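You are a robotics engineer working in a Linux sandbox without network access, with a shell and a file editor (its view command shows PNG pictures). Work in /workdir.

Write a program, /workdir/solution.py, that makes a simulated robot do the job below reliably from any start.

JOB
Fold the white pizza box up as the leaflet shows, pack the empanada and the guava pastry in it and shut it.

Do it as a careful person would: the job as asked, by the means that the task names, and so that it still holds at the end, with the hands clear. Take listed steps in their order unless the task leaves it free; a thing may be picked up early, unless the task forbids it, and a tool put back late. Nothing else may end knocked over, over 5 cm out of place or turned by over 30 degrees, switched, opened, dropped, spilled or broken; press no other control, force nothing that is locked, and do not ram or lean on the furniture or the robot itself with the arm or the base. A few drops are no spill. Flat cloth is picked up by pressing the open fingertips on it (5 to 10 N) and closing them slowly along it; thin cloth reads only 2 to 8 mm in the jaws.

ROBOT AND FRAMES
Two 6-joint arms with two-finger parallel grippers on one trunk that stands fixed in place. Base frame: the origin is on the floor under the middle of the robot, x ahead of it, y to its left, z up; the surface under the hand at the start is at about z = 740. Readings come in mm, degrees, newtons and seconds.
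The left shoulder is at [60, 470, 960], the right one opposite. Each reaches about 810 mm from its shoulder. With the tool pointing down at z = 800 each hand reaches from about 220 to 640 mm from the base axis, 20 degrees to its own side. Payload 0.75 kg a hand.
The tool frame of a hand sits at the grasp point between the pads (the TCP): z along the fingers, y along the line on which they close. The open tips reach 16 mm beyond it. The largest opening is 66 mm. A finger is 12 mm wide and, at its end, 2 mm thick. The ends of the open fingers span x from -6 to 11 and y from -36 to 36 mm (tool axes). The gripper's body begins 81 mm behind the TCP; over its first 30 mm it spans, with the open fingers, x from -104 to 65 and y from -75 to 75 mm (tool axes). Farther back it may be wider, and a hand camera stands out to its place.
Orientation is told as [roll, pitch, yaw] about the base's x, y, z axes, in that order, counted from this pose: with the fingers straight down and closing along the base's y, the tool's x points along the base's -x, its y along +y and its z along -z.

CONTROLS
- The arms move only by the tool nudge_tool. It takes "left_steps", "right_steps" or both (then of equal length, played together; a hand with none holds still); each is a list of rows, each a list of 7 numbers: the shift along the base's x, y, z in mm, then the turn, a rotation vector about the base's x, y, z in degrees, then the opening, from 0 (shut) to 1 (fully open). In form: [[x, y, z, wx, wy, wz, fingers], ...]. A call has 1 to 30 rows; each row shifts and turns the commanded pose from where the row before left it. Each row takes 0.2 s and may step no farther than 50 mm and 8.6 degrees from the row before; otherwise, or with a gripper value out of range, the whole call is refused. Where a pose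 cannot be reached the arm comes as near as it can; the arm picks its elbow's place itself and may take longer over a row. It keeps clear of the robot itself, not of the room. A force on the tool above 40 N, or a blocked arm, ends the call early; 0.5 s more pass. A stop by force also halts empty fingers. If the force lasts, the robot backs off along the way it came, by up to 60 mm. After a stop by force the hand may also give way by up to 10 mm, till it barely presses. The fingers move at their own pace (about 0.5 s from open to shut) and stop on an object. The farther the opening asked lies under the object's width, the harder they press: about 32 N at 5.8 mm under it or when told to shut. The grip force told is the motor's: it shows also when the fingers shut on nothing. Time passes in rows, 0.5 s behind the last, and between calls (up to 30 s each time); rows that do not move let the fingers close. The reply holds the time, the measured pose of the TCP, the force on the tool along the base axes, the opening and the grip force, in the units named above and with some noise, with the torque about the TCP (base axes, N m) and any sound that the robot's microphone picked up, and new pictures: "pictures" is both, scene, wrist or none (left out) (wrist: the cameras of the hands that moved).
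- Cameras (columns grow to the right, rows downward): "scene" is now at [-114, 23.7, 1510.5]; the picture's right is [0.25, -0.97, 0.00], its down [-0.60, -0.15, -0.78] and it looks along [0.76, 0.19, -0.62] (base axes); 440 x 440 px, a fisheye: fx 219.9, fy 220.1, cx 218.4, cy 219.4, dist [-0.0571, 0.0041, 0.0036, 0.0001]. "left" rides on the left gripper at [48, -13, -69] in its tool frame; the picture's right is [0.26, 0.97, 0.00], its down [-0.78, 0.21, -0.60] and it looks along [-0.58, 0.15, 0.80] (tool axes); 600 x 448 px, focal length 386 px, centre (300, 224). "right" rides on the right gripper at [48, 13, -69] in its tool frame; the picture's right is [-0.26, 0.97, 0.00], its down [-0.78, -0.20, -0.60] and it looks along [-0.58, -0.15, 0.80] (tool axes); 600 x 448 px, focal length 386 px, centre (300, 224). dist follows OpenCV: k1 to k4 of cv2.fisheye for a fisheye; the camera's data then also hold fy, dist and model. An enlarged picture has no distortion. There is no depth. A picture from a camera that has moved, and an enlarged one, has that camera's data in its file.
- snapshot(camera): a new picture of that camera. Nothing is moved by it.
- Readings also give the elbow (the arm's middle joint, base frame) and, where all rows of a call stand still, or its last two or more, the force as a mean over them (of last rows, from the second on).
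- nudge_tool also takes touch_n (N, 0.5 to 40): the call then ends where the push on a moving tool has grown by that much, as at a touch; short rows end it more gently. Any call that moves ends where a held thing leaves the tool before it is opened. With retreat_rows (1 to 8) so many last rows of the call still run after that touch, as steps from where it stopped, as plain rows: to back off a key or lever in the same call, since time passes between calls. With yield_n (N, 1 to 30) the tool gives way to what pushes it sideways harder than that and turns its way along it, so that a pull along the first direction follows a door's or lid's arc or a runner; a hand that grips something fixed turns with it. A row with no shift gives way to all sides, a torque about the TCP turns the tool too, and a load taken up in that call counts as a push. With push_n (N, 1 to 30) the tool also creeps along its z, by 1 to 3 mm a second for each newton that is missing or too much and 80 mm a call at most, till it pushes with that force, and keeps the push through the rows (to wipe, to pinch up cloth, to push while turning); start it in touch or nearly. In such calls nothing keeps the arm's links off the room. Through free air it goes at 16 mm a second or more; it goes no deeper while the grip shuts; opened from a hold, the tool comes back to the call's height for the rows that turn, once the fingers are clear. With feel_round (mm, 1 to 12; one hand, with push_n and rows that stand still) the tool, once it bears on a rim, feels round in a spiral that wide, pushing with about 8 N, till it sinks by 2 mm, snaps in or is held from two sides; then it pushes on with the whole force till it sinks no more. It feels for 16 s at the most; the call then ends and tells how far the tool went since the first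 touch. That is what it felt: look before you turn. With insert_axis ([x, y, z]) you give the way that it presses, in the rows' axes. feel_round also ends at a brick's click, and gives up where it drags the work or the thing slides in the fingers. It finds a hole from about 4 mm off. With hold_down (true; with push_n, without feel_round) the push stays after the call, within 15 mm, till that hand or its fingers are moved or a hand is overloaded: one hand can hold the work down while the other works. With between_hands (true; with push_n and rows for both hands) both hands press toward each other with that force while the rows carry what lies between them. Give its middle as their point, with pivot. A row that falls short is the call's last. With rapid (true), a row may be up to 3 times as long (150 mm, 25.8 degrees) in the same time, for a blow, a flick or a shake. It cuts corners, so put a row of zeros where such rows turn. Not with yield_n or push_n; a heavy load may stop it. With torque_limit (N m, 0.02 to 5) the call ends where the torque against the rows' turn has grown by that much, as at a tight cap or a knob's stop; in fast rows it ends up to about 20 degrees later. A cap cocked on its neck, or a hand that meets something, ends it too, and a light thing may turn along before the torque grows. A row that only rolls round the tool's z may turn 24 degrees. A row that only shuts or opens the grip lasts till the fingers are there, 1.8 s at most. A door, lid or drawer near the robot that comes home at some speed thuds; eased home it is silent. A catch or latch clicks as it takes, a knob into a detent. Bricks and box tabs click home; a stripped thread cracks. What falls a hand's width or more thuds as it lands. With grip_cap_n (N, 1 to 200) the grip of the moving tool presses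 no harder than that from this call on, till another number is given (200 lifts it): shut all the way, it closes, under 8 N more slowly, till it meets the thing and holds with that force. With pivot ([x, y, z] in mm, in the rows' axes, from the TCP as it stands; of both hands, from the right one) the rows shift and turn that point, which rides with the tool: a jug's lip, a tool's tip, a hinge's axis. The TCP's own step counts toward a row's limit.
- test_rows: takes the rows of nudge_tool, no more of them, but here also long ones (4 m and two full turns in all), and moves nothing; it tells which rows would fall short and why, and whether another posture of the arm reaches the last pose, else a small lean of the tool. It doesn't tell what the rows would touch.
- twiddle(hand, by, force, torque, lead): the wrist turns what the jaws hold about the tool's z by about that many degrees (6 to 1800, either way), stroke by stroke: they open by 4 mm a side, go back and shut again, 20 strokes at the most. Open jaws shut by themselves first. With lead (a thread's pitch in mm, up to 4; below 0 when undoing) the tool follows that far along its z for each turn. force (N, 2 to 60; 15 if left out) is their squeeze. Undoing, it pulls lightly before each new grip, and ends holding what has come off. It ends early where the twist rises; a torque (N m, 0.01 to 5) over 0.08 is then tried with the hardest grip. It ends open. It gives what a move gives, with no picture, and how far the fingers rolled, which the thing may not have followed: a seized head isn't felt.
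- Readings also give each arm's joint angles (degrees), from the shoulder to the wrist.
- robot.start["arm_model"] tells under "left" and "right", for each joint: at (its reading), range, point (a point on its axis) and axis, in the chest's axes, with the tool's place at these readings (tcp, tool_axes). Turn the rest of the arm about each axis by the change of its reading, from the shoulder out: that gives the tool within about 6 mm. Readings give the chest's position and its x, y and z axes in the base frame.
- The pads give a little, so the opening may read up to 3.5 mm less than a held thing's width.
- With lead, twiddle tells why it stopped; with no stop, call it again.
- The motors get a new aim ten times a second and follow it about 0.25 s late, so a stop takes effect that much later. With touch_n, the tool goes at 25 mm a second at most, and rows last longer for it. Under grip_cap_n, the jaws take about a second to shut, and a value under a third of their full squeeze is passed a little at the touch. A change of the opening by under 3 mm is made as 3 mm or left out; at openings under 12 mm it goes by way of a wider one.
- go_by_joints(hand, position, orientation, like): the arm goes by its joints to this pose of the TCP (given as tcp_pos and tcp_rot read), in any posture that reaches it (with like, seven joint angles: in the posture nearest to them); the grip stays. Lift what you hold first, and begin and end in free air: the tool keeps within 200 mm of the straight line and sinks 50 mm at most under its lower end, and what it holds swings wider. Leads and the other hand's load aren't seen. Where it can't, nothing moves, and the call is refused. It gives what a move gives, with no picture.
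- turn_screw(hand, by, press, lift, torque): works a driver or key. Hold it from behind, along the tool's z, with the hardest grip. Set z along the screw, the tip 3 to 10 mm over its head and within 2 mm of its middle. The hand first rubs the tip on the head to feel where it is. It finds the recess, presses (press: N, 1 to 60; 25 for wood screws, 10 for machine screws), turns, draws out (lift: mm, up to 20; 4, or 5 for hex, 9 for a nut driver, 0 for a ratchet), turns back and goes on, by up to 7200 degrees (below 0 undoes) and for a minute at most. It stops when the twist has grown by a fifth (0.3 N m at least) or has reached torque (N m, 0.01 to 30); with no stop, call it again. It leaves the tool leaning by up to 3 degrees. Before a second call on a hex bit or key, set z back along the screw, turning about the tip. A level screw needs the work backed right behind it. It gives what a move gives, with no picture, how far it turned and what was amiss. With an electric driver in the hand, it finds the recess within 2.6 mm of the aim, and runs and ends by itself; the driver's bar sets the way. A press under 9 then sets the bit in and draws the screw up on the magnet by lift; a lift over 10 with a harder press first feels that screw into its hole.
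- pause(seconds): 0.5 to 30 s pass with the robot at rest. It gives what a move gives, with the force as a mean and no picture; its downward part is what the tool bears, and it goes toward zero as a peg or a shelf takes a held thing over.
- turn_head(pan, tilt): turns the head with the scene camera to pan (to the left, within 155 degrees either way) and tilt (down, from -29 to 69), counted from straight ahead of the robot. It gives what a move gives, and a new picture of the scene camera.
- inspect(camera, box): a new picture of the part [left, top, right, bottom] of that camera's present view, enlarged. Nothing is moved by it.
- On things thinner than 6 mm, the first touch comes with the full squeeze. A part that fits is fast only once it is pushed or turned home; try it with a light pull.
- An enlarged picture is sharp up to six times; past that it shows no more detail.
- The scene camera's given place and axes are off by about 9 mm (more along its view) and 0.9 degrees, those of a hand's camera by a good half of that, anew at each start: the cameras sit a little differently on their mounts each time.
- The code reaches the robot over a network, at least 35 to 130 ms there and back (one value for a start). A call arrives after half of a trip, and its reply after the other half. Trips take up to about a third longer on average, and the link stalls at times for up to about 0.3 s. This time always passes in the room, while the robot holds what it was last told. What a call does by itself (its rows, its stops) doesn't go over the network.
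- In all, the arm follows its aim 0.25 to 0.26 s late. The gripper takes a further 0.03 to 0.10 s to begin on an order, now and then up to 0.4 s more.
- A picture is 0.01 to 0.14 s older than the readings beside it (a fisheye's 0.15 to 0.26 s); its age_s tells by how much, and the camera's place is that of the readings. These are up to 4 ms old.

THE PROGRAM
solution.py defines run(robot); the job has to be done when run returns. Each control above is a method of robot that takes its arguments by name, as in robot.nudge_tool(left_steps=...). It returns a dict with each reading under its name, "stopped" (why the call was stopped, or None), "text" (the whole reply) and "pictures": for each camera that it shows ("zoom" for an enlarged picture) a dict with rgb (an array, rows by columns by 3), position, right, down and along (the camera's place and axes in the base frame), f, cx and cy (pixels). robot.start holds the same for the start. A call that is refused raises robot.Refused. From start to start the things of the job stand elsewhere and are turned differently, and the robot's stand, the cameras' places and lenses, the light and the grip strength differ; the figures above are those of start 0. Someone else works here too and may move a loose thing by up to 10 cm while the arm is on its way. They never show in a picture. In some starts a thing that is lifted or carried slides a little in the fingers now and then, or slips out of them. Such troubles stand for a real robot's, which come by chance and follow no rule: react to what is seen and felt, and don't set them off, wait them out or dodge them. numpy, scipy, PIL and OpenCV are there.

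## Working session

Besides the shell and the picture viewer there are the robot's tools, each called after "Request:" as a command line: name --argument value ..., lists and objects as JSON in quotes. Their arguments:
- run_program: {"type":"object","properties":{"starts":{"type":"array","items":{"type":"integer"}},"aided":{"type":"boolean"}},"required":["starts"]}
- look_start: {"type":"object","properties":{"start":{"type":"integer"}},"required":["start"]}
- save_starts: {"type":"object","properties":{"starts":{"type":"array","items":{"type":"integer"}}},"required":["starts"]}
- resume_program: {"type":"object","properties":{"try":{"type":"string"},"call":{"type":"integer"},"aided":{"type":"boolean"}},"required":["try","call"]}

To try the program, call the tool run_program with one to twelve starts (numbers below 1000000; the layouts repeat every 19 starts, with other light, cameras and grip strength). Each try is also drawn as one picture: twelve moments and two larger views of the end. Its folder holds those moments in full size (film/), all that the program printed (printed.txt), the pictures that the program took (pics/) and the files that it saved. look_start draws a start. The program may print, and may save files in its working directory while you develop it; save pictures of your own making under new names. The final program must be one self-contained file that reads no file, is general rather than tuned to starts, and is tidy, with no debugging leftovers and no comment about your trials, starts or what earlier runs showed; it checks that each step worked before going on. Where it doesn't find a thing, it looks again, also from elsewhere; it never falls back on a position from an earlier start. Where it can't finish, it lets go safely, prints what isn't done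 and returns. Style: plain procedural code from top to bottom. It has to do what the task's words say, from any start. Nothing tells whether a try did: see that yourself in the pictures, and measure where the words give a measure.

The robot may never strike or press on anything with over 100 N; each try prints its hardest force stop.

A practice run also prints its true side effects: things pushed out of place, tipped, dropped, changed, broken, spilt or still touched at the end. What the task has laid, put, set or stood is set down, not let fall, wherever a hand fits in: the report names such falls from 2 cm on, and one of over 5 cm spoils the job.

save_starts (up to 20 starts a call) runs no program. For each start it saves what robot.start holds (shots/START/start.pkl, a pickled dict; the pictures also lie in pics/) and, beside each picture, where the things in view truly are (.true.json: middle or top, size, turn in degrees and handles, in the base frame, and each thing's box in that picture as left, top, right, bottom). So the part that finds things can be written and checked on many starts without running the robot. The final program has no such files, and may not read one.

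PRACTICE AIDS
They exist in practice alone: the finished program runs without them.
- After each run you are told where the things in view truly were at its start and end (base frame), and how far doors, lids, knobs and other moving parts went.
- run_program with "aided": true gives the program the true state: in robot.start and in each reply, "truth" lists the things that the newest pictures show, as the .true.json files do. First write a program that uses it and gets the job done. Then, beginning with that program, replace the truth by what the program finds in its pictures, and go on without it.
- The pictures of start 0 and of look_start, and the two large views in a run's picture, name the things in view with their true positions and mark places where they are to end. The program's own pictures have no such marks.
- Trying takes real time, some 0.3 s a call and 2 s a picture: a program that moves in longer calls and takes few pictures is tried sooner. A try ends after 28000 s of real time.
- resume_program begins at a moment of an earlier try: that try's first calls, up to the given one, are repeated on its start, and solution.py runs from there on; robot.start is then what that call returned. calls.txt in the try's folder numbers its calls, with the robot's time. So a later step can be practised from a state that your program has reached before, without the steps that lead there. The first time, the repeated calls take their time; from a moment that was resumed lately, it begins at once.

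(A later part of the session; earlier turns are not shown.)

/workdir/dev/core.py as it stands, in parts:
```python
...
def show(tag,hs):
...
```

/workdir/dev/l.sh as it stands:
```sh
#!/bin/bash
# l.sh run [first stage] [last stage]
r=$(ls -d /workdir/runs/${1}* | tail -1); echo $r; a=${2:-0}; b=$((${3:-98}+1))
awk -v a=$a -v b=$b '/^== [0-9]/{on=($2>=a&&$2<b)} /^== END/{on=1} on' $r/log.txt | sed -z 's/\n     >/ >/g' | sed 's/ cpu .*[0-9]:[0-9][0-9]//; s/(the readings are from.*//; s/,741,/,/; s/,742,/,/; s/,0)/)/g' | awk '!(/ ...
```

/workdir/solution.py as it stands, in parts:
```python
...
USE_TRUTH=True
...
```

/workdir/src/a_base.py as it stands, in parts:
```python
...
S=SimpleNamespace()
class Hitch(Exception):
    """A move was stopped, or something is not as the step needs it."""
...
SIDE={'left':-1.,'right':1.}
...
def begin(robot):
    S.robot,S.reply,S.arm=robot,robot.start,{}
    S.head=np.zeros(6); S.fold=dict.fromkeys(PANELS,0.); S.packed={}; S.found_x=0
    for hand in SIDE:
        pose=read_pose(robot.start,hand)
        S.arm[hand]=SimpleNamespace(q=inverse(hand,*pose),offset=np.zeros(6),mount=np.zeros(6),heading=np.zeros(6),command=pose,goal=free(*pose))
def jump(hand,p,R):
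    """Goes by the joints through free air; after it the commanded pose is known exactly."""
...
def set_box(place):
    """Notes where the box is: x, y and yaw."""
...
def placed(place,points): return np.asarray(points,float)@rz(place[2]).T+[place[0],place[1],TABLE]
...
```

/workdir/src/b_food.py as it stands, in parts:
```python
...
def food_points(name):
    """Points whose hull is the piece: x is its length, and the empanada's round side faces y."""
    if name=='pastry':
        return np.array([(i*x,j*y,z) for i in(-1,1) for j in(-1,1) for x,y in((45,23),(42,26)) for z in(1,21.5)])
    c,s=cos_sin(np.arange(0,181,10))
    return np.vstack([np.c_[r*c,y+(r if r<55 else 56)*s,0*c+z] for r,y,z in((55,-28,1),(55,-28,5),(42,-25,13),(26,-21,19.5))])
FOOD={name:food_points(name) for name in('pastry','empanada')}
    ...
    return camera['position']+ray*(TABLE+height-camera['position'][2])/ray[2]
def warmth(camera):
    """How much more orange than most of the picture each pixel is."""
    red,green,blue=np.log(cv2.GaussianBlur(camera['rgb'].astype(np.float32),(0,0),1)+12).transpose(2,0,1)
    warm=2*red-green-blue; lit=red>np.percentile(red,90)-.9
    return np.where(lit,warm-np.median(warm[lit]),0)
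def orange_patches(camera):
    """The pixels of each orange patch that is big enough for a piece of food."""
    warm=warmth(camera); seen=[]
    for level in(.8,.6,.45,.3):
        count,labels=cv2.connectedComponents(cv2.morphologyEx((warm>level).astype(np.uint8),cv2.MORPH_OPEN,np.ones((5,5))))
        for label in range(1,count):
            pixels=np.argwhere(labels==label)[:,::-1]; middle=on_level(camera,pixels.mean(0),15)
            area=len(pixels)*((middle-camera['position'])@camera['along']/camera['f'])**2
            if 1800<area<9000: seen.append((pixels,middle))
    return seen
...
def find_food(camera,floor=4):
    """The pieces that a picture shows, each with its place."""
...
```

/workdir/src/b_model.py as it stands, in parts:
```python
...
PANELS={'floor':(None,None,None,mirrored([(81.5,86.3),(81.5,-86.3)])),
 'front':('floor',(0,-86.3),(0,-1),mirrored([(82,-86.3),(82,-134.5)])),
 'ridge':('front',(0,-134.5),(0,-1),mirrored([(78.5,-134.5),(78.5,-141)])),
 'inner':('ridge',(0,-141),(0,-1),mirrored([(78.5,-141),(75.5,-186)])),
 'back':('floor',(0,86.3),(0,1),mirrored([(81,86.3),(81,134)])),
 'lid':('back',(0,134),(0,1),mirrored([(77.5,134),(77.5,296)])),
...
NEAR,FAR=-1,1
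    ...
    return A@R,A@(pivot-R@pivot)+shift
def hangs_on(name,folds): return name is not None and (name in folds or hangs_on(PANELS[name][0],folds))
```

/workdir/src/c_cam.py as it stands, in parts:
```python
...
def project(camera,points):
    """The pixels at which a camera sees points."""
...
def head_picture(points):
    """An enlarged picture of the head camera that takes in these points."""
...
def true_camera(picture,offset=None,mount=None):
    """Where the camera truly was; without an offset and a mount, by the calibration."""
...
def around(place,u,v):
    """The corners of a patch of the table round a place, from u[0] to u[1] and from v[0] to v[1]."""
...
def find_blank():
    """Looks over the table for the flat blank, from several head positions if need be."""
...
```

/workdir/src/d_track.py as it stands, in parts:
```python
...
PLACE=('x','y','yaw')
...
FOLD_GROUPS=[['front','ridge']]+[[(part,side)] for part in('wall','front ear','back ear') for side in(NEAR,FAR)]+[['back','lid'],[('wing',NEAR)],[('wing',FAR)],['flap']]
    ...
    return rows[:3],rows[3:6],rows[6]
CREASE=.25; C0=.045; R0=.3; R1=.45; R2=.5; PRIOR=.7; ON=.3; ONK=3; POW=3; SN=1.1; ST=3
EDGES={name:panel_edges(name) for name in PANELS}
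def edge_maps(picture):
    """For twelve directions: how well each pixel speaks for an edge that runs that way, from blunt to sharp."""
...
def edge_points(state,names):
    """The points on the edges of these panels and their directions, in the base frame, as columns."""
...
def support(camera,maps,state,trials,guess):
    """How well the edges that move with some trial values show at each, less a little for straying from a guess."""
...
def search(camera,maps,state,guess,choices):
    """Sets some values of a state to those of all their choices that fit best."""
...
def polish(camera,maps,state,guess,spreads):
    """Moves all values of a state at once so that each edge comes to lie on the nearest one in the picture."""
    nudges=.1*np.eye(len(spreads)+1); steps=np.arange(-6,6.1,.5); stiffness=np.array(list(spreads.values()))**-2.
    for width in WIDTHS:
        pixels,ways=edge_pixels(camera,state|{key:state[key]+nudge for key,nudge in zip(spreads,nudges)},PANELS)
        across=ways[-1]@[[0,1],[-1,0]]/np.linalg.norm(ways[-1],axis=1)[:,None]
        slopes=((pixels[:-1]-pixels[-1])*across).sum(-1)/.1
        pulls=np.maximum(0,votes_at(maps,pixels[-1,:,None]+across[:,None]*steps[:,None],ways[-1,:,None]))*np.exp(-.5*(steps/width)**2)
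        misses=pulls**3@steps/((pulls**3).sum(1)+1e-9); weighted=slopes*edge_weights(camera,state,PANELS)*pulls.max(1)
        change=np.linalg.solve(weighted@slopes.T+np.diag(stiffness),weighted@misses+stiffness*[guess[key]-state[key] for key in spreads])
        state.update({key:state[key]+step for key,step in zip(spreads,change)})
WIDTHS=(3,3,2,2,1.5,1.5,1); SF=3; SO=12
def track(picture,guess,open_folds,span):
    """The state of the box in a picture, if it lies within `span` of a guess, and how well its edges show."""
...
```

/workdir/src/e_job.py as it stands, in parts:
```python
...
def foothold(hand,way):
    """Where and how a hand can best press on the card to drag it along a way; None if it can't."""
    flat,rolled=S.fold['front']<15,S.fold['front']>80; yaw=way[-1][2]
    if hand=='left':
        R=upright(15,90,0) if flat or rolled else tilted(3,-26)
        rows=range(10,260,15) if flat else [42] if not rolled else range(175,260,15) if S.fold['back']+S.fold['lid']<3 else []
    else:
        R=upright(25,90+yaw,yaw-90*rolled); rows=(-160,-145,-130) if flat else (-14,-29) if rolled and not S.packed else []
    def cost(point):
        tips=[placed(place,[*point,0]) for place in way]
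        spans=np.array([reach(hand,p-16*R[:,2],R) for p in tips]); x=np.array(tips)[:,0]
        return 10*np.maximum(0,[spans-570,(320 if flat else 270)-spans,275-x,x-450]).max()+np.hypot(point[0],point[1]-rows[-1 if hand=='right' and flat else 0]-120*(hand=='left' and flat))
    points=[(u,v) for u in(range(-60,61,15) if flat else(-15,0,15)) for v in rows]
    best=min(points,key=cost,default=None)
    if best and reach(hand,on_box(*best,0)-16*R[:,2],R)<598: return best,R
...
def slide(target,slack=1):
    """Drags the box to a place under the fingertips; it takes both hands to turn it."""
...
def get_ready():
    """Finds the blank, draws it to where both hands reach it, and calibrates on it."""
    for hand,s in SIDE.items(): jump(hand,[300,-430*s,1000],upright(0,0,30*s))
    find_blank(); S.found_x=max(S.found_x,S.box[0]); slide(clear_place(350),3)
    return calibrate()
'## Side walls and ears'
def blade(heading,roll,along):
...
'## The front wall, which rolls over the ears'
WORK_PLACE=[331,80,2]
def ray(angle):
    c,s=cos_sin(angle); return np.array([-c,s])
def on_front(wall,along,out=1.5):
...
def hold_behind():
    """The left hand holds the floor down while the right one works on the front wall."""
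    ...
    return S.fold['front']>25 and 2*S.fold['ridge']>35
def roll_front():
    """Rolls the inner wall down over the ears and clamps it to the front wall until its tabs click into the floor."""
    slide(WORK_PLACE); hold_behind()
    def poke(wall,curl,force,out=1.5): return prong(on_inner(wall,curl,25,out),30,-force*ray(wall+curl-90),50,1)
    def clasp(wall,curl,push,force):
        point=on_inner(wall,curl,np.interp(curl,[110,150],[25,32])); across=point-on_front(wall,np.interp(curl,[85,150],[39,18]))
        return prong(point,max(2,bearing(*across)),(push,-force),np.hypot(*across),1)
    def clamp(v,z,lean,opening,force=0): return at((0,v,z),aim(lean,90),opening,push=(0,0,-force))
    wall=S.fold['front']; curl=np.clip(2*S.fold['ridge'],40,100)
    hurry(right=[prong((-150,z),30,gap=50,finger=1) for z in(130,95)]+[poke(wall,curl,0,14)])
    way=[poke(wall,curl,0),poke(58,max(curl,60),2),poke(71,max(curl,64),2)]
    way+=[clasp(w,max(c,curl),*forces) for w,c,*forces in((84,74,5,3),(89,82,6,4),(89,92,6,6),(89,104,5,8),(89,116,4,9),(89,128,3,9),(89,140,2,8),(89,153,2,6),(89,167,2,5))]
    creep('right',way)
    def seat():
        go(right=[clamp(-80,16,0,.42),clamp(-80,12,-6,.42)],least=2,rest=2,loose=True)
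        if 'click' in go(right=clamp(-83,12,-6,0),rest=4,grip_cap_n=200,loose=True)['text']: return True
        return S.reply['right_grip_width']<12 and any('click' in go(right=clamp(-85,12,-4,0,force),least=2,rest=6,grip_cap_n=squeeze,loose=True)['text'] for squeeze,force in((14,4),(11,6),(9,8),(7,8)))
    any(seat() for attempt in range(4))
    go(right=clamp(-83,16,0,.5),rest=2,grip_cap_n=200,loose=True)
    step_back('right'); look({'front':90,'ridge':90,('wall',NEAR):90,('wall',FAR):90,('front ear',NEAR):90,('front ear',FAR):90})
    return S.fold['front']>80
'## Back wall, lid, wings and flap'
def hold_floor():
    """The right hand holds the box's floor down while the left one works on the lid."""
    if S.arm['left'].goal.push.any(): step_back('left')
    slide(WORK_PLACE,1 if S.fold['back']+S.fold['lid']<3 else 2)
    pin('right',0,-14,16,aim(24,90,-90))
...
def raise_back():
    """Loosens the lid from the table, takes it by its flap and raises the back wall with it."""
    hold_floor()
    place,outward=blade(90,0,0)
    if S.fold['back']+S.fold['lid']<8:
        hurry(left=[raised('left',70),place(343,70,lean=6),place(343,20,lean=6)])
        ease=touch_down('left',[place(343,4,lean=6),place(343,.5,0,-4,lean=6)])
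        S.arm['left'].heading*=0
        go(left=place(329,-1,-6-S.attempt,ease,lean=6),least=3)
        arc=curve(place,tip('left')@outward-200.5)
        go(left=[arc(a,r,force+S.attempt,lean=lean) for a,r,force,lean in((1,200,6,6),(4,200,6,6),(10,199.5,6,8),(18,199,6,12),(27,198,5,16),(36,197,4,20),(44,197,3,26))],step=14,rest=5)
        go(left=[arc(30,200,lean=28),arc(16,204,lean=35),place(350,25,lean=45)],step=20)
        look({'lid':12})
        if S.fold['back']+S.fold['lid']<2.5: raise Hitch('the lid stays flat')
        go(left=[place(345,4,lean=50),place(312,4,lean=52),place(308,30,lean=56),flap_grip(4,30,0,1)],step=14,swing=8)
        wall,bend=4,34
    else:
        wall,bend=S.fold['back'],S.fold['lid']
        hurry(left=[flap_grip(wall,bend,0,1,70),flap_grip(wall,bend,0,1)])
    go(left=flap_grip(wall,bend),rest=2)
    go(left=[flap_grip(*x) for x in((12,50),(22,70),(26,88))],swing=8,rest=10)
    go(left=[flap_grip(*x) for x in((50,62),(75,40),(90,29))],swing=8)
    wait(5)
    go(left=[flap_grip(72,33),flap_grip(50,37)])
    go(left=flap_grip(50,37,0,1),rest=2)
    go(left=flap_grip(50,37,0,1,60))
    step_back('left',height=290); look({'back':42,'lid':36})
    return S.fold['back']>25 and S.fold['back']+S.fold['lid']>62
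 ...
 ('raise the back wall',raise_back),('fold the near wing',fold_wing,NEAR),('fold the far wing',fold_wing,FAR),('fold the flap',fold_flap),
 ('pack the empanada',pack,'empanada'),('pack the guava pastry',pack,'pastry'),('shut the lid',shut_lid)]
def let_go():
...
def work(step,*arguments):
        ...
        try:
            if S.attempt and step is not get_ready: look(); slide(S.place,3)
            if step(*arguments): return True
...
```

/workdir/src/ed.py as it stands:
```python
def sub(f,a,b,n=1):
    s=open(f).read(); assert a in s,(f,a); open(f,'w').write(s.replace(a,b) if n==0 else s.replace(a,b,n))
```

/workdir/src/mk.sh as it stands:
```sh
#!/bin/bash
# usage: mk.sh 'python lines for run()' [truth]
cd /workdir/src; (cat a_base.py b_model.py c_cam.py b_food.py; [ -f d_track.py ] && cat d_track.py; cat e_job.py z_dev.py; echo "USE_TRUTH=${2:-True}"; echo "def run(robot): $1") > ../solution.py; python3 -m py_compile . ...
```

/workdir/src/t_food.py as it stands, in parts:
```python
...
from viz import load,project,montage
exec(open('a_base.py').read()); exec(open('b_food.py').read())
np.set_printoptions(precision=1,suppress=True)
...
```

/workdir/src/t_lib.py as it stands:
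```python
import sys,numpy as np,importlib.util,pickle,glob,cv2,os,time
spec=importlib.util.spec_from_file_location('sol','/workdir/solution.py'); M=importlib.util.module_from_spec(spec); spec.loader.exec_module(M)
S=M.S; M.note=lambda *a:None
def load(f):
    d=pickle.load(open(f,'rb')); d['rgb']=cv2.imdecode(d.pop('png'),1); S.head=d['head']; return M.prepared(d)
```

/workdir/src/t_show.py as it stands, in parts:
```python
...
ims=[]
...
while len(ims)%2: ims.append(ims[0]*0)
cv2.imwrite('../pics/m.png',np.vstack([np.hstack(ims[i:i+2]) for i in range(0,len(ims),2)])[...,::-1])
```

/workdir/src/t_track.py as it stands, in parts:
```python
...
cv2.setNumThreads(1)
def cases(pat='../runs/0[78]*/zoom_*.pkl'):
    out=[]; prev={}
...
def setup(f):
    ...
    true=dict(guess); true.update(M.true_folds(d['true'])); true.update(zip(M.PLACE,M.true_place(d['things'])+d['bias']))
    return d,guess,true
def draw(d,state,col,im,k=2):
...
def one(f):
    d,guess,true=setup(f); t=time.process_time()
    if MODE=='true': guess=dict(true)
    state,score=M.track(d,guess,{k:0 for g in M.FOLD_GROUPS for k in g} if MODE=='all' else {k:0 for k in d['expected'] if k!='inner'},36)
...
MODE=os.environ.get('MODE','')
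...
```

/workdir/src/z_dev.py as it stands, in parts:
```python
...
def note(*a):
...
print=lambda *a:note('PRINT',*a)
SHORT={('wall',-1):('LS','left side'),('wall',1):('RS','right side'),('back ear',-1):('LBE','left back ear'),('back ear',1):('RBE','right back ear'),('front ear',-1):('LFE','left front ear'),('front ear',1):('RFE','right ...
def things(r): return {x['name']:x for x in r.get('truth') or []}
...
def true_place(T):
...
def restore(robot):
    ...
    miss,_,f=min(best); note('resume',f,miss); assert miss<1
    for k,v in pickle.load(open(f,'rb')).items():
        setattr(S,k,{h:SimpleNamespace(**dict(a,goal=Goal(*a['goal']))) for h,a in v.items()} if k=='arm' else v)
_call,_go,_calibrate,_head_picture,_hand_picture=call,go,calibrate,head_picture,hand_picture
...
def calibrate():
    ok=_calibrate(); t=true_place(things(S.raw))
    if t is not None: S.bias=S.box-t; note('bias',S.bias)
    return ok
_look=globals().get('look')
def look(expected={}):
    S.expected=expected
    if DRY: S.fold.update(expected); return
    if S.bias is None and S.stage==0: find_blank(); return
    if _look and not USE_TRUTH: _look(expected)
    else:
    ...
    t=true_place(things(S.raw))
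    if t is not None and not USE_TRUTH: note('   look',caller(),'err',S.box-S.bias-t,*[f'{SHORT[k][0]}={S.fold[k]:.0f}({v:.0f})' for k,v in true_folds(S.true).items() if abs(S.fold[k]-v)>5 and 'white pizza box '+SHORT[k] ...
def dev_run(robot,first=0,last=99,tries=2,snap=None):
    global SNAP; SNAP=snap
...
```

```bash
cd /workdir/src && cat > /tmp/x.py <<'E'
from ed import sub
s=open('d_track.py').read()
s=s[:s.index('WIDTHS=(')]+'''def track(picture,guess,open_folds):
    """The state of the box in a picture, near a guess but for the open folds, and how well its edges show."""
    camera=true_camera(picture); coarse,blunt,sharp=edge_maps(picture); fits=[]
    groups=FOLD_GROUPS[5*S.rolled:]
    spreads={key:12 if key in open_folds else 3 for group in groups for key in group}|dict.fromkeys(PLACE,50)
    def near(state,step,count): return {key:state[key]+np.arange(-count,count+1)*step/(3.5 if key=='yaw' else 1) for key in PLACE}
    for moved in(False,True):
        state=dict(guess)
        if moved:
            search(camera,coarse,state,guess,near(state,6,6)); search(camera,blunt,state,guess,near(state,2,3))
        for group in groups:
            choices={key:np.r_[guess[key],0:105:3*len(group)] for key in group if key in open_folds}
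            if choices: search(camera,blunt,state,guess,choices)
        polish(camera,sharp,state,guess,spreads)
        fits.append((*support(camera,sharp,state,{key:state[key] for key in spreads},guess),state))
    score,count,state=max(fits,key=lambda fit:fit[0])
    return state,score/max(count,80)
def box_picture(margin,*states):
    """A picture of the head camera that takes in the box in some states."""
    points=np.hstack([edge_points(state,PANELS)[0] for state in states]+[around(S.box,(-110,110),(-150,150)).T]).T
    return head_picture(np.vstack([points+[x,y,0] for x in(-margin,margin) for y in(-margin,margin)]))
def look(expected={}):
    """Notes where the box is and how it is folded; a step may have left the expected folds at any angle."""
    if not S.calibrated: return find_blank()
    before=S.fold|dict(zip(PLACE,S.box)); guess=before|expected
    state,score=track(box_picture(25,before,guess),guess,expected)
    if score<GOOD:
        picture=box_picture(120,guess)
        starts=[guess|dict(zip(PLACE,S.box+(x,y,yaw))) for x in(-72,0,72) for y in(-72,0,72) for yaw in(-20,0,20)]
        guess,_=max((track(picture,start,S.fold) for start in starts),key=lambda fit:fit[1])
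        state,score=max((state,score),track(box_picture(25,guess),guess,S.fold),key=lambda fit:fit[1])
    note('   score',score)
    if score<FAIR: raise Hitch('the box is not to be seen')
    set_box([state.pop(key) for key in PLACE]); S.fold=state
GOOD=.15; FAIR=.08
'''
s=s.replace("CREASE=.25; C0=.045; R0=.3; R1=.45; R2=.5; PRIOR=.7; ON=.3; ONK=3; POW=3; SN=1.1; ST=3","CREASE=.25; C0=.055; R0=.3; R1=.48; R2=.5; PRIOR=.7; ON=.35; ONK=3; POW=3; SN=1.; ST=3").replace("in WIDTHS","in(3,3,2,2,1.5,1.5,1)")
open('d_track.py','w').write(s)
sub('t_track.py',",36)",")"); sub('t_show.py',",36)",")")
sub('t_track.py',"    return d,guess,true","""    S.rolled=guess['front']>80 and 'front' not in d['expected']
    if 'front' in d['expected'] and guess['front']>80:
        d['expected']={'front':90,'ridge':90}; guess.update({(p,s):a for s in(-1,1) for p,a in(('wall',84),('front ear',78))})
    return d,guess,true""")
sub('t_track.py',"    if MODE=='true'","""    if os.environ.get('OFF'):
        rng=np.random.default_rng(len(f)+int(f[-7:-4])); a=rng.integers(8)*45; r=rng.uniform(45,100); guess['x']+=r*np.cos(np.radians(a)); guess['y']+=r*np.sin(np.radians(a))
    if MODE=='true'""")
sub('t_track.py',"    n=0\n","    n=0\n    if os.environ.get('OFF'): print('false',np.sort([r[3] for r,e in zip(res,E) if abs(e).max()>6])[::-1][:15].round(2).tolist()); sys.exit()\n")
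sub('a_base.py',"S.found_x=0","S.found_x=0; S.calibrated=S.rolled=False")
E
PYTHONPATH=.:$PYTHONPATH python3 /tmp/x.py; ./mk.sh "dev_run(robot,None,17)" True; export OMP_NUM_THREADS=1; python3 t_track.py; OFF=1 EVERY=2 python3 t_track.py | tail -1;  MODE=all OFF=1 EVERY=2 python3 t_track.py | tail -1
```

```text
284 time 0.42 median [0.06, 0.09, 0.03] p90 [1.49, 1.36, 0.39] max [2.31, 6.99, 0.8] min score [0.02, 0.15, 0.15, 0.16, 0.16, 0.17]
LS:0.8/2.4 RS:0.9/2.3 LBE:1.5/3.0 RBE:0.0/1.1 LFE:0.0/1.2 RFE:0.3/1.6 BW:0.1/1.9 FW:0.0/2.0 WT:0.0/1.8 LID:0.0/1.8 FLAP:-0.0/3.6 LW:1.8/3.2 RW:0.2/0.9
081_7_327 [0.7 7.  0.4] 0.21 BW=95(87) LID=78(87)
081_7_338 [ 2.3  2.2 -0. ] 0.23 FLAP=67(87)
082_14_172 [-1.   1.4 -0.3] 0.18 LS=65(85)
082_14_344 [ 1.4  0.2 -0.3] 0.02 BW=9(21) LID=17(25)
082_16_289 [-0.   2.1  0.7] 0.23 FLAP=88(109)
082_9_163 [0.6 1.5 0.2] 0.19 LS=67(84)
bad 6
false [0.1, 0.07, 0.07, 0.06, 0.04, 0.04, 0.02, 0.02, 0.02, 0.0, -0.0, -0.0, -0.0, -0.01, -0.01]
false [0.1, 0.09, 0.09, 0.06, 0.06, 0.05, 0.05, 0.04, 0.03, 0.03, 0.03, 0.02, 0.02, 0.01, 0.01]
```

```bash
cd /workdir/src && python3 - <<'E'
from t_track import *
for f in('082_start14/zoom_172','082_start9/zoom_163'):
    d,g,t=setup(f'../runs/{f}.pkl'); print(d['tag'],d['expected'],{M.SHORT[k][0]:(round(g[k]),round(t[k])) for k in M.SHORT if k!='inner'},S.rolled)
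E
../dev/l.sh 082_start9 135 175 | cut -c1-150
```

```text
look:7 {} {'LS': (76, 85), 'RS': (78, 82), 'LBE': (55, 55), 'RBE': (55, 55), 'LFE': (73, 82), 'RFE': (78, 79), 'BW': (0, 0), 'FW': (38, 44), 'WT': (25, 29), 'LID': (0, 0), 'FLAP': (0, 0), 'LW': (0, 0), 'RW': (0, 0)} False
look:7 {} {'LS': (76, 84), 'RS': (78, 82), 'LBE': (56, 55), 'RBE': (55, 55), 'LFE': (72, 79), 'RFE': (77, 78), 'BW': (0, 0), 'FW': (35, 42), 'WT': (24, 29), 'LID': (0, 0), 'FLAP': (0, 0), 'LW': (0, 0), 'RW': (0, 0)} False
/workdir/runs/082_start9
```

```bash
cd /workdir/src && python3 - <<'E'
from t_track import *
res=pickle.load(open('/tmp/track.pkl','rb'))
E
export OMP_NUM_THREADS=1; for m in "" all; do MODE=$m python3 t_track.py >/tmp/o.txt; tail -1 /tmp/o.txt; python3 - <<'E'
from t_track import *
res=pickle.load(open('/tmp/track.pkl','rb'))
def h(s): return 47.7*np.sin(np.radians(s['back']))+162*np.sin(np.radians(s['back']+s['lid']))+38*np.sin(np.radians(s['back']+s['lid']+s['flap']))
flat=[h(s) for _,s,t,*_ in res if abs(h(t))<3]; print('flat',np.percentile(flat,[0,5,50,95,99,100]).round(1))
print([(round(h(t)),round(h(s))) for _,s,t,*_ in res if 3<h(t)<70 and t['flap']<20])
flat=[s['front'] for _,s,t,*_ in res if t['front']<2]; print('front',np.percentile(flat,[0,5,50,95,99,100]).round(1))
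flat=[s['ridge'] for _,s,t,*_ in res if t['front']<2]; print('ridge',np.percentile(flat,[0,5,50,95,99,100]).round(1))
E
done; cat /tmp/o.txt
```

```text
bad 6
flat [-1.1 -0.3  1.8  2.9  3.4  3.7]
[(21, 22), (25, 26), (54, 55), (23, 25), (46, 48), (37, 38)]
front [-1.2 -0.7  0.6  2.1  2.4  3. ]
ridge [-0.5 -0.2  0.7  1.4  2.8 30.2]
bad 17
flat [-1.5 -0.8  1.8  3.4  4.2  4.9]
[(21, 22), (25, 26), (54, 55), (23, 25), (46, 48), (37, 38)]
front [-3.4 -2.2  1.1  4.3  5.1  6.9]
ridge [-3.9 -2.1  0.5  3.1 16.9 29.2]
284 time 0.53 median [-0.13, 0.04, 0.04] p90 [1.78, 1.54, 0.41] max [2.73, 6.54, 0.86] min score [0.16, 0.16, 0.16, 0.17, 0.18, 0.18]
LS:0.7/2.6 RS:0.4/2.9 LBE:1.9/5.3 RBE:0.0/1.4 LFE:0.0/1.5 RFE:0.2/2.0 BW:-0.4/1.7 FW:0.0/2.5 WT:0.0/2.5 LID:0.6/2.3 FLAP:-0.3/5.3 LW:2.4/4.0 RW:-0.2/1.3
070_14_045 [-0.3 -1.1 -0.1] 0.30 LFE=10(0)
070_14_066 [-0.7 -0.2 -0.1] 0.28 RFE=21(-1)
070_7_157 [1.8 1.7 0. ] 0.27 WT=49(31)
070_9_092 [ 0.3 -0.   0.3] 0.23 RBE=16(-1)
070_9_162 [2.2 1.6 0.2] 0.21 LBE=63(55)
081_7_327 [0.7 6.5 0.6] 0.20
081_7_338 [ 2.2  1.6 -0. ] 0.21 FLAP=67(87)
082_1_023 [-0.2 -1.2  0.2] 0.21 LBE=9(0)
082_1_035 [-1.1 -0.6  0.1] 0.24 LBE=11(0)
082_14_101 [-1.   0.5  0.1] 0.21 RBE=10(-1)
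082_14_353 [0.5 0.6 0.4] 0.29 LBE=80(89)
082_16_087 [-1.5 -0.6  0. ] 0.23 RBE=15(-0)
082_16_286 [-0.6  1.2 -0.5] 0.20 LBE=81(89)
082_16_289 [0.1 1.7 0.7] 0.24 LBE=75(89) FLAP=88(109)
082_16_296 [-1.5  1.3 -0.2] 0.23 RBE=81(89) LW=70(88)
082_4_044 [-1.5 -1.2 -0.1] 0.20 LBE=10(0)
082_4_094 [-1.5 -0.4 -0.5] 0.27 RBE=10(-0)
bad 17
```

```bash
cd /workdir/src && cat > t_3.py <<'E'
from t_lib import *
ims=[]
for f in sorted(glob.glob('../runs/0[78]*/right_[23]*.pkl')):
    d=load(f); c=M.true_camera(d,d['offset'],d['mount']); r=M.find_food(c)
    print(f[8:],{k:(v[0].round(0).tolist(),round(v[1],1)) for k,v in r.items()},[(k,d['things'][k]['centre'][:2],d['things'][k]['yaw']) for k in('guava pastry',) if k in d['things']],d['bias'].round())
    if '082' in f:
        im=d['rgb'].copy()
        for k,v in r.items(): cv2.polylines(im,[cv2.convexHull(M.project(c,M.placed(v[0],M.FOOD[k]+[0,0,4])).astype(np.int32))],True,(0,0,255))
        ims.append(im)
        if '308' in f: ims.append(np.uint8(np.clip(M.warmth(c)*200,0,255))[...,None].repeat(3,2))
while len(ims)%3: ims.append(ims[0]*0)
cv2.imwrite('../pics/m.png',np.vstack([np.hstack(ims[i:i+3]) for i in range(0,len(ims),3)])[...,::-1])
E
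python3 t_3.py
```

```text
079_start7/right_254.pkl {'empanada': ([488.0, -60.0, 137.0], 0.9)} [('guava pastry', [418.0, -136.0], 128.0)] [-5.  5.  0.]
079_start7/right_271.pkl {'empanada': ([487.0, -60.0, 135.0], 1.0)} [('guava pastry', [418.0, -136.0], 128.0)] [-5.  5.  0.]
080_start7/right_254.pkl {'empanada': ([488.0, -60.0, 137.0], 0.9)} [('guava pastry', [418.0, -136.0], 128.0)] [-5.  5.  0.]
080_start7/right_273.pkl {'pastry': ([418.0, -127.0, 127.0], 2.2)} [('guava pastry', [418.0, -136.0], 128.0)] [-5.  5.  0.]
082_start14/right_294.pkl {'empanada': ([435.0, -131.0, 254.0], 1.5), 'pastry': ([526.0, -171.0, 241.0], 3.0)} [('guava pastry', [520.0, -178.0], -117.0)] [4. 0. 0.]
082_start14/right_308.pkl {} [('guava pastry', [519.0, -178.0], -117.0)] [4. 0. 0.]
082_start14/right_319.pkl {'pastry': ([523.0, -169.0, 244.0], 2.9)} [('guava pastry', [519.0, -178.0], -117.0)] [4. 0. 0.]
082_start16/right_251.pkl {'empanada': ([389.0, -214.0, 6.0], 0.9)} [('guava pastry', [384.0, -118.0], -3.0)] [-5.  1.  0.]
082_start16/right_265.pkl {'pastry': ([383.0, -115.0, -3.0], 1.9)} [('guava pastry', [384.0, -118.0], -3.0)] [-5.  1.  0.]
082_start4/right_269.pkl {'pastry': ([435.0, -281.0, 283.0], 2.2)} [('guava pastry', [428.0, -285.0], -75.0)] [ 4. -0.  0.]
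082_start4/right_280.pkl {'pastry': ([435.0, -281.0, 283.0], 2.4)} [('guava pastry', [428.0, -285.0], -75.0)] [ 4. -0.  0.]
```

View /workdir/pics/m.png

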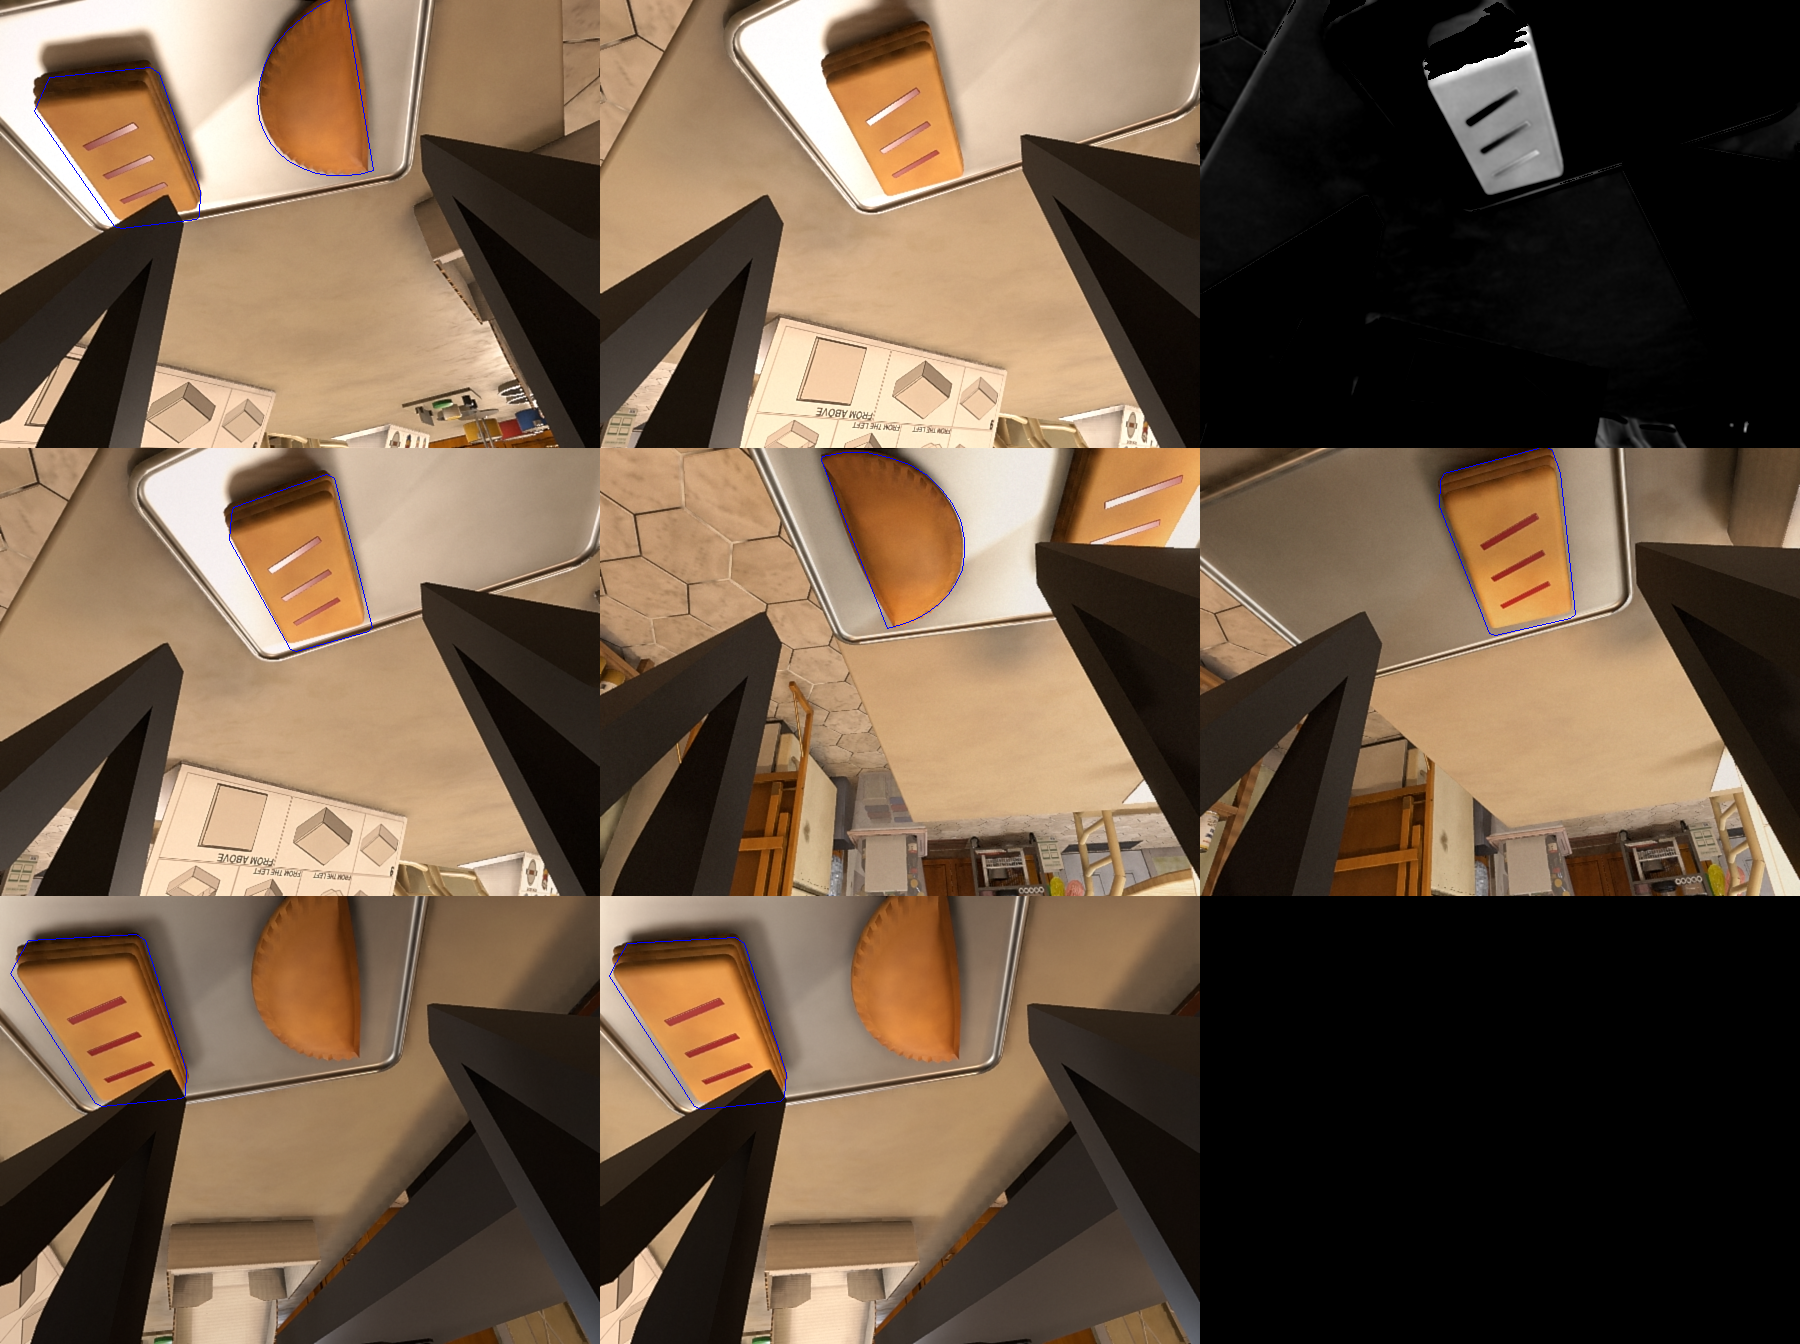

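```bash
cd /workdir/src && cat t_food.py | head -30; cat > t_4.py <<'E'
from t_lib import *
W=[load(f) for f in('../runs/080_start7/right_273.pkl','../runs/082_start14/right_308.pkl','../runs/082_start14/right_319.pkl','../runs/082_start16/right_265.pkl','../runs/082_start4/right_269.pkl','../runs/079_start7/right_254.pkl','../runs/082_start16/right_251.pkl')]
H=[]
for f in sorted(glob.glob('../runs/0[78]*/zoom_*.pkl')):
    d=pickle.load(open(f,'rb'))
    if d['tag'].startswith(('survey','pack')) and d['bias'] is not None and 'guava pastry' in d['things']: H.append(f)
H=[load(f) for f in H[::2]]
def mk(top,z): return np.array([(i*(x-d),j*(y-d),h) for i in(-1,1) for j in(-1,1) for x,y in((45,23),(42,26)) for d,h in((0,2),(top,z))])
src=open('b_food.py').read()
for lit,top,z in((.9,0,21.5),(.9,3,21),(1.3,3,21),(1.7,3,21),(1.3,4,20),(1.3,2.5,20)):
    exec(src[src.index('def warmth'):src.index('def orange')].replace('-.9','-%f'%lit),vars(M)); M.FOOD['pastry']=mk(top,z); out=[]
    for d in W:
        r=M.find_food(M.true_camera(d,d['offset'],d['mount'])); out.append('/'.join('%s%.1f'%(k[0],v[1]) for k,v in r.items()))
    e={'pastry':[],'empanada':[]}; miss=0
    for d in H:
        S.head=d['head']; r=M.find_food(M.true_camera(d),3.5)
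        for k,v in r.items():
            t=d['things'].get('guava pastry' if k=='pastry' else k)
            if t: e[k].append([*(v[0][:2]-d['bias'][:2]-t['centre'][:2]),v[1]])
    print(lit,top,z,out,*[(k[0],len(v),np.median(v,0).round(1),abs(np.array(v)).max(0).round(1)) for k,v in e.items()])
E
python3 t_4.py 2>&1 | sed 's/array//g'
```

```text
import sys,json,glob
sys.path.insert(0,'/workdir/dev')
from viz import load,project,montage
exec(open('a_base.py').read()); exec(open('b_food.py').read())
np.set_printoptions(precision=1,suppress=True)
ims=[]
for s in (2,12,13,16,14,17):
    c=load(f'../shots/{s}/pics/000_right.png'); w=warmth(c); T={t['name'].split()[-1]:t for t in json.load(open(f'../shots/{s}/pics/000_right.true.json'))['things']}
    n,L=cv2.connectedComponents(cv2.morphologyEx((w>.25).astype(np.uint8),cv2.MORPH_OPEN,np.ones((3,3))))
    ext={}
    for k in FOOD:
        b=T[k]['box']; l=L[(b[1]+b[3])//2,(b[0]+b[2])//2]; ext[k]=(np.argwhere(L==l)[:,::-1]@AROUND).max(0)+.5
    def cam(x): R=turn(x[3:]); return dict(c,position=c['position']+x[:3],right=R@c['right'],down=R@c['down'],along=R@c['along'])
    P={k:placed([*T[k]['centre'][:2],T[k]['yaw']],FOOD[k]+[0,0,4]) for k in FOOD}
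    f=least_squares(lambda x:np.r_[np.concatenate([(project(cam(x),P[k])@AROUND).max(0)-ext[k] for k in FOOD]),x[:3]/8,x[3:]/3],np.zeros(6))
    print(s,f.x,abs(f.fun).mean(),T['pastry']['size'],T['empanada']['size'])
    im=cv2.resize(c['rgb'],None,fx=3,fy=3,interpolation=cv2.INTER_CUBIC)
    U=[]
    for k in FOOD:
        uv=project(cam(f.x),P[k])*3+1; U+=list(uv); cv2.polylines(im,[cv2.convexHull(uv.astype(np.int32))],True,(0,255,0),1)
    lo=np.maximum(np.min(U,0).astype(int)-20,0); hi=np.max(U,0).astype(int)+20
    ims.append(im[lo[1]:hi[1],lo[0]:hi[0]])
montage(ims,'../pics/m.png',3,500)
0.9 0 21.5 ['p2.1', '', 'p2.8', 'p1.8', 'p2.1', 'e0.9', 'e0.9'] ('p', 20, ([-1. ,  3.1,  2.5]), ([3.4, 4.1, 2.7])) ('e', 22, ([3.2, 1.6, 1.6]), ([7. , 5.6, 2.3]))
0.9 3 21 ['p0.9', 'p1.9', 'p1.7', 'p0.6', 'p0.9', 'e0.9', 'e0.9'] ('p', 20, ([0.7, 2.4, 0.9]), ([2.3, 3.5, 1.4])) ('e', 22, ([3.2, 1.6, 1.6]), ([7. , 5.6, 2.3]))
1.3 3 21 ['p0.9', 'p0.5', 'p0.5', 'p0.5', 'p0.6', 'e0.9', 'e0.9'] ('p', 20, ([0.4, 2.4, 0.9]), ([2. , 3.5, 1.9])) ('e', 22, ([2.3, 1.6, 1.6]), ([7. , 4.8, 1.9]))
1.7 3 21 ['p0.9', 'p0.7', 'p0.6', 'p0.8', 'p0.6', 'e0.9', 'e0.9'] ('p', 20, ([0.4, 2.3, 0.9]), ([2. , 3.5, 1.9])) ('e', 22, ([2.3, 1.6, 1.6]), ([7. , 4.8, 1.9]))
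1.3 4 20 ['p0.8', 'p0.4', 'p0.4', 'p0.7', 'p0.8', 'e0.9', 'e0.9'] ('p', 20, ([1.6, 1.9, 0.7]), ([3. , 3. , 1.3])) ('e', 22, ([2.3, 1.6, 1.6]), ([7. , 4.8, 1.9]))
1.3 2.5 20 ['p0.8', 'p0.4', 'p0.4', 'p0.5', 'p0.5', 'e0.9', 'e0.9'] ('p', 20, ([0.5, 2.4, 0.9]), ([2. , 3.5, 2. ])) ('e', 22, ([2.3, 1.6, 1.6]), ([7. , 4.8, 1.9]))
```

```bash
cd /workdir/src && cat > /tmp/x.py <<'E'
from ed import sub
sub('b_food.py',"[(i*x,j*y,z) for i in(-1,1) for j in(-1,1) for x,y in((45,23),(42,26)) for z in(1,21.5)]","[(i*x,j*y,z) for i in(-1,1) for j in(-1,1) for x,y,z in((45,23,2),(42,26,2),(42,20,20.5),(39,23,20.5))]")
sub('b_food.py',"-.9","-1.3")
sub('b_model.py',"def hangs_on(","def lid_height():\n    \"\"\"How high the flap's edge is over the table.\"\"\"\n    return np.sin(np.radians(np.cumsum([S.fold[name] for name in('back','lid','flap')])))@[47.7,162,38.5]\ndef hangs_on(")
sub('e_job.py',"if S.fold['back']+S.fold['lid']<3 else []","if lid_height()<9 else []")
sub('e_job.py',"1 if S.fold['back']+S.fold['lid']<3 else 2","1 if lid_height()<9 else 2")
sub('e_job.py',"if S.fold['back']+S.fold['lid']<8:","if lid_height()<28:")
sub('e_job.py',"if S.fold['back']+S.fold['lid']<2.5:","if lid_height()<9:")
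sub('e_job.py',"flat,rolled=S.fold['front']<15,S.fold['front']>80; yaw","flat,rolled=S.fold['front']<15,S.rolled; yaw")
sub('e_job.py',"    any(seat() for attempt in range(4))\n","    clicked=any(seat() for attempt in range(4))\n")
sub('e_job.py',"""look({'front':90,'ridge':90,('wall',NEAR):90,('wall',FAR):90,('front ear',NEAR):90,('front ear',FAR):90})
    return S.fold['front']>80""","""look(S.fold|(ROLLED if clicked else {'front':41,'ridge':29}))
    return is_rolled()""")
sub('e_job.py',"def roll_front():\n","""def is_rolled():
    \"\"\"A front wall that stays upright is held by its tabs, and it holds the side walls and their ears square.\"\"\"
    if S.fold['front']>80:
        S.rolled=True; S.fold|=ROLLED; look()
    return S.rolled
def roll_front():
""")
sub('e_job.py',"    slide(WORK_PLACE); hold_behind()\n","    if is_rolled(): return True\n    slide(WORK_PLACE); hold_behind()\n")
sub('e_job.py',"WORK_PLACE=[331,80,2]\n","WORK_PLACE=[331,80,2]\nROLLED={name:90 for group in FOLD_GROUPS[:5] for name in group}\n")
sub('e_job.py',"    for hand,s in SIDE.items(): jump(hand,[300","    S.head=np.zeros(6)\n    for arm in S.arm.values(): arm.offset=arm.mount=np.zeros(6)\n    for hand,s in SIDE.items(): jump(hand,[300")
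sub('e_job.py',"    return calibrate()\n","    S.calibrated=calibrate()\n    return S.calibrated\n")
sub('e_job.py',"look(); slide(S.place,3)","look(S.fold); slide(S.place,3)")
sub('z_dev.py',"look(); slide(S.place,3)","look(S.fold); slide(S.place,3)")
sub('z_dev.py',"    if S.bias is None and S.stage==0: find_blank(); return\n","    if not S.calibrated: find_blank(); return\n")
sub('z_dev.py',"    S.expected=expected\n","    S.expected=dict(expected)\n")
sub('z_dev.py',"    if t is not None and not USE_TRUTH:","    if t is not None and S.bias is not None and not USE_TRUTH:")
sub('z_dev.py',"def dev_run(","def folds(): return ' '.join(f'{SHORT[k][0]}={v:.0f}' for k,v in S.fold.items() if k in SHORT and abs(v)>4)\ndef dev_run(")
sub('z_dev.py',"    t=true_place(things(S.raw))\n    if t is not None and S.bias","    t=true_place(things(S.raw))\n    if expected or t is None: note('   seen',S.box,folds())\n    if t is not None and S.bias")
sub('d_track.py',"GOOD=.15; FAIR=.08","GOOD=.13; FAIR=.1")
sub('d_track.py',"    state,score=track(box_picture(25,before,guess),guess,expected)","    state,score=track(box_picture(25,before,guess),guess,expected)")
sub('z_dev.py',"        setattr(S,k,{h:","        setattr(S,k,{h:")
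sub('z_dev.py',"    for k,v in pickle.load(open(f,'rb')).items():","    S.calibrated=True; S.rolled=pickle.load(open(f,'rb'))['fold']['front']>80\n    for k,v in pickle.load(open(f,'rb')).items():")
E
PYTHONPATH=.:$PYTHONPATH python3 /tmp/x.py; ./mk.sh "dev_run(robot,None,17,3)" False; STAND=520 python3 dry.py 0 17 2>&1 | tail -30; python3 - <<'E'
from t_lib import *
d=pickle.load(open(sorted(glob.glob('../runs/082_start16/zoom_*.pkl'))[-1],'rb'))
for k,v in d['things'].items():
    if 'lid' in k or 'back wall' in k or k=='white pizza box': print(v)
E
```

```text
 42.2 touch_down:2    n3   gap 11! | l r513-513 pl190 st41 lo82 999 q[ 39 47 76  4 62 -53]
 43.4 scoop:5         n6   gap 10! | l r496-511 pl172 st44 lo81 999 q[ 40 44 81  3 57 -51] | r r511-511 pl92 st106 lo25 999 q[56 53 76 59 26 7]
 45.2 scoop:7         n11  gap 11! | l r485-490 pl163 st63 lo82 999 q[ 41 40 85  2 57 -49]
 53.6 fold_wall:13    n10  gap  5! | l r492-522 pl147 st71 lo92 999 q[ 41 42 83 14 71 -56] | r r511-511 pl92 st106 lo25 999 q[56 53 76 59 26 7]
 64.6 fold_wall:15    n6   gap 10! | l r497-527 pl156 st71 lo99 999 q[ 38 42 70  8 77 -55]
100.8 fold_wall:13    n10  gap  4! | l r379-400 pl55 st140 lo92 999 q[ 52 29 109 -30 33 -14] | r r533-533 pl145 st59 lo20 999 q[53 57 68 49 21 12]
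111.8 fold_wall:15    n6   gap 10! | l r382-396 pl58 st150 lo98 999 q[ 57 19 113 -15 43 -22]
117.2 pin:4           n19  gap 99  | l r329-356 pl86 st130 lo74 LS2! q[ 40 26 120 27 23 15]
142.2 drag:9          n7   gap 99  | l r379-429 pl94 st55 lo72 RBE2! q[ 42 29 114 -15 48 53] | r r486-526 pl94 st50 lo59 RFE16 q[54 45 85 27 33 33]
149.0 pin:4           n16  gap 99  | l r329-410 pl154 st62 lo74 RS3! q[ 34 33 107 23 31 15]
266.8 creep:4         n2   gap 84  | r r436-451 pl88 st139 lo80 IW2! q[53 36 95 44 29 17]
267.8 creep:4         n1   gap 79  | r r463-463 pl88 st143 lo95 IW5! q[54 37 92 33 32 28]
268.6 creep:4         n1   gap 76  | r r470-470 pl88 st142 lo96 IW5! q[54 38 90 28 34 33]
271.0 creep:4         n1   gap 47  | r r502-502 pl86 st140 lo101 IW4! q[57 43 79 11 45 50]
271.8 creep:4         n1   gap 38  | r r515-515 pl86 st139 lo98 IW2! q[58 46 75 7 51 54]
272.6 creep:4         n2   gap 26  | r r526-538 pl86 st140 lo98 IW1! q[59 50 66 1 62 59]
273.6 seat:1          n4   gap 11! | r r541-564 pl85 st136 lo87 IW1! q[61 57 54 -3 74 62]
277.0 roll_front:19   n1   gap 25  | r r542-542 pl85 st139 lo94 IW4! q[60 51 65 0 64 60]
359.0 fold_wing:10    n21  gap 82  | l r264-425 pl76 st205 lo204 FLAP1! q[ 38 13 105 17 80 10]
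371.2 fold_wing:12    n9   gap 81  | l r408-425 pl98 st213 lo216 FLAP1! q[ 58 10 107 -6 76 -26]
384.0 fold_wing:10    n21  gap 78  | l r360-548 pl129 st37 lo199 FLAP1! q[ 47  4 118 -28 41 -92]
396.2 fold_wing:12    n9   gap 77  | l r376-495 pl135 st163 lo211 FLAP1! q[ 44 26 82 -13 82 -47]
409.4 fold_flap:8     n10  gap 99  | l r359-383 pl85 st128 lo54 FLAP0! q[ 43 32 115 -33 69 64]
417.4 fold_flap:11    n6   gap 99  | l r332-363 pl85 st136 lo76 FLAP2! q[ 32  6 123 -13 59 40]
420.2 fold_flap:13    n3   gap 99  | l r351-375 pl142 st193 lo206 FLAP2! q[ 35  0 115 -12 73 39]
478.8 shut_lid:20     n29  gap 99  | l r275-306 pl85 st111 lo11 LID0! q[ 24 30 131 104 57 -69] | r r425-425 pl86 st131 lo63 999 q[ 50 36 102 76 26 -16]
485.2 shut_lid:21     n6   gap 99  | l r307-322 pl85 st123 lo36 LID0! q[ 31 25 127 90 38 -49] | r r425-425 pl86 st131 lo63 999 q[ 50 36 102 76 26 -16]
start 9 time 513
{'name': 'white pizza box', 'centre': [334.0, 55.0, 741.0], 'size': [163.0, 173.0, 3.0], 'yaw': 2.0, 'tilt': 0, 'foot_top_z': [740.0, 743.0]}
{'name': 'white pizza box back wall', 'centre': [331.0, 142.0, 766.0], 'moves': 'turns', 'axis': [1.0, 0.04, 0.0], 'pivot': [331.0, 141.0, 741.0], 'now': 87.3, 'shut_open': [90.0, 0.0]}
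{'name': 'white pizza box lid', 'centre': [333.0, 62.0, 790.0], 'moves': 'turns', 'axis': [1.0, 0.04, 0.0], 'pivot': [331.0, 143.0, 789.0], 'now': 92.1, 'shut_open': [90.0, 0.0]}
{'name': 'white pizza box right lid wing', 'centre': [411.0, 61.0, 772.0], 'handles': [[412.0, 50.0, 758.0]], 'moves': 'turns', 'axis': [-0.04, 1.0, -0.01], 'pivot': [410.0, 64.0, 790.0], 'now': 87.7, 'shut_open': [90.0, 0.0]}
{'name': 'white pizza box left lid wing', 'centre': [256.0, 56.0, 772.0], 'handles': [[256.0, 45.0, 758.0]], 'moves': 'turns', 'axis': [0.04, -1.0, 0.01], 'pivot': [256.0, 59.0, 790.0], 'now': 88.2, 'shut_open': [90.0, 0.0]}
```

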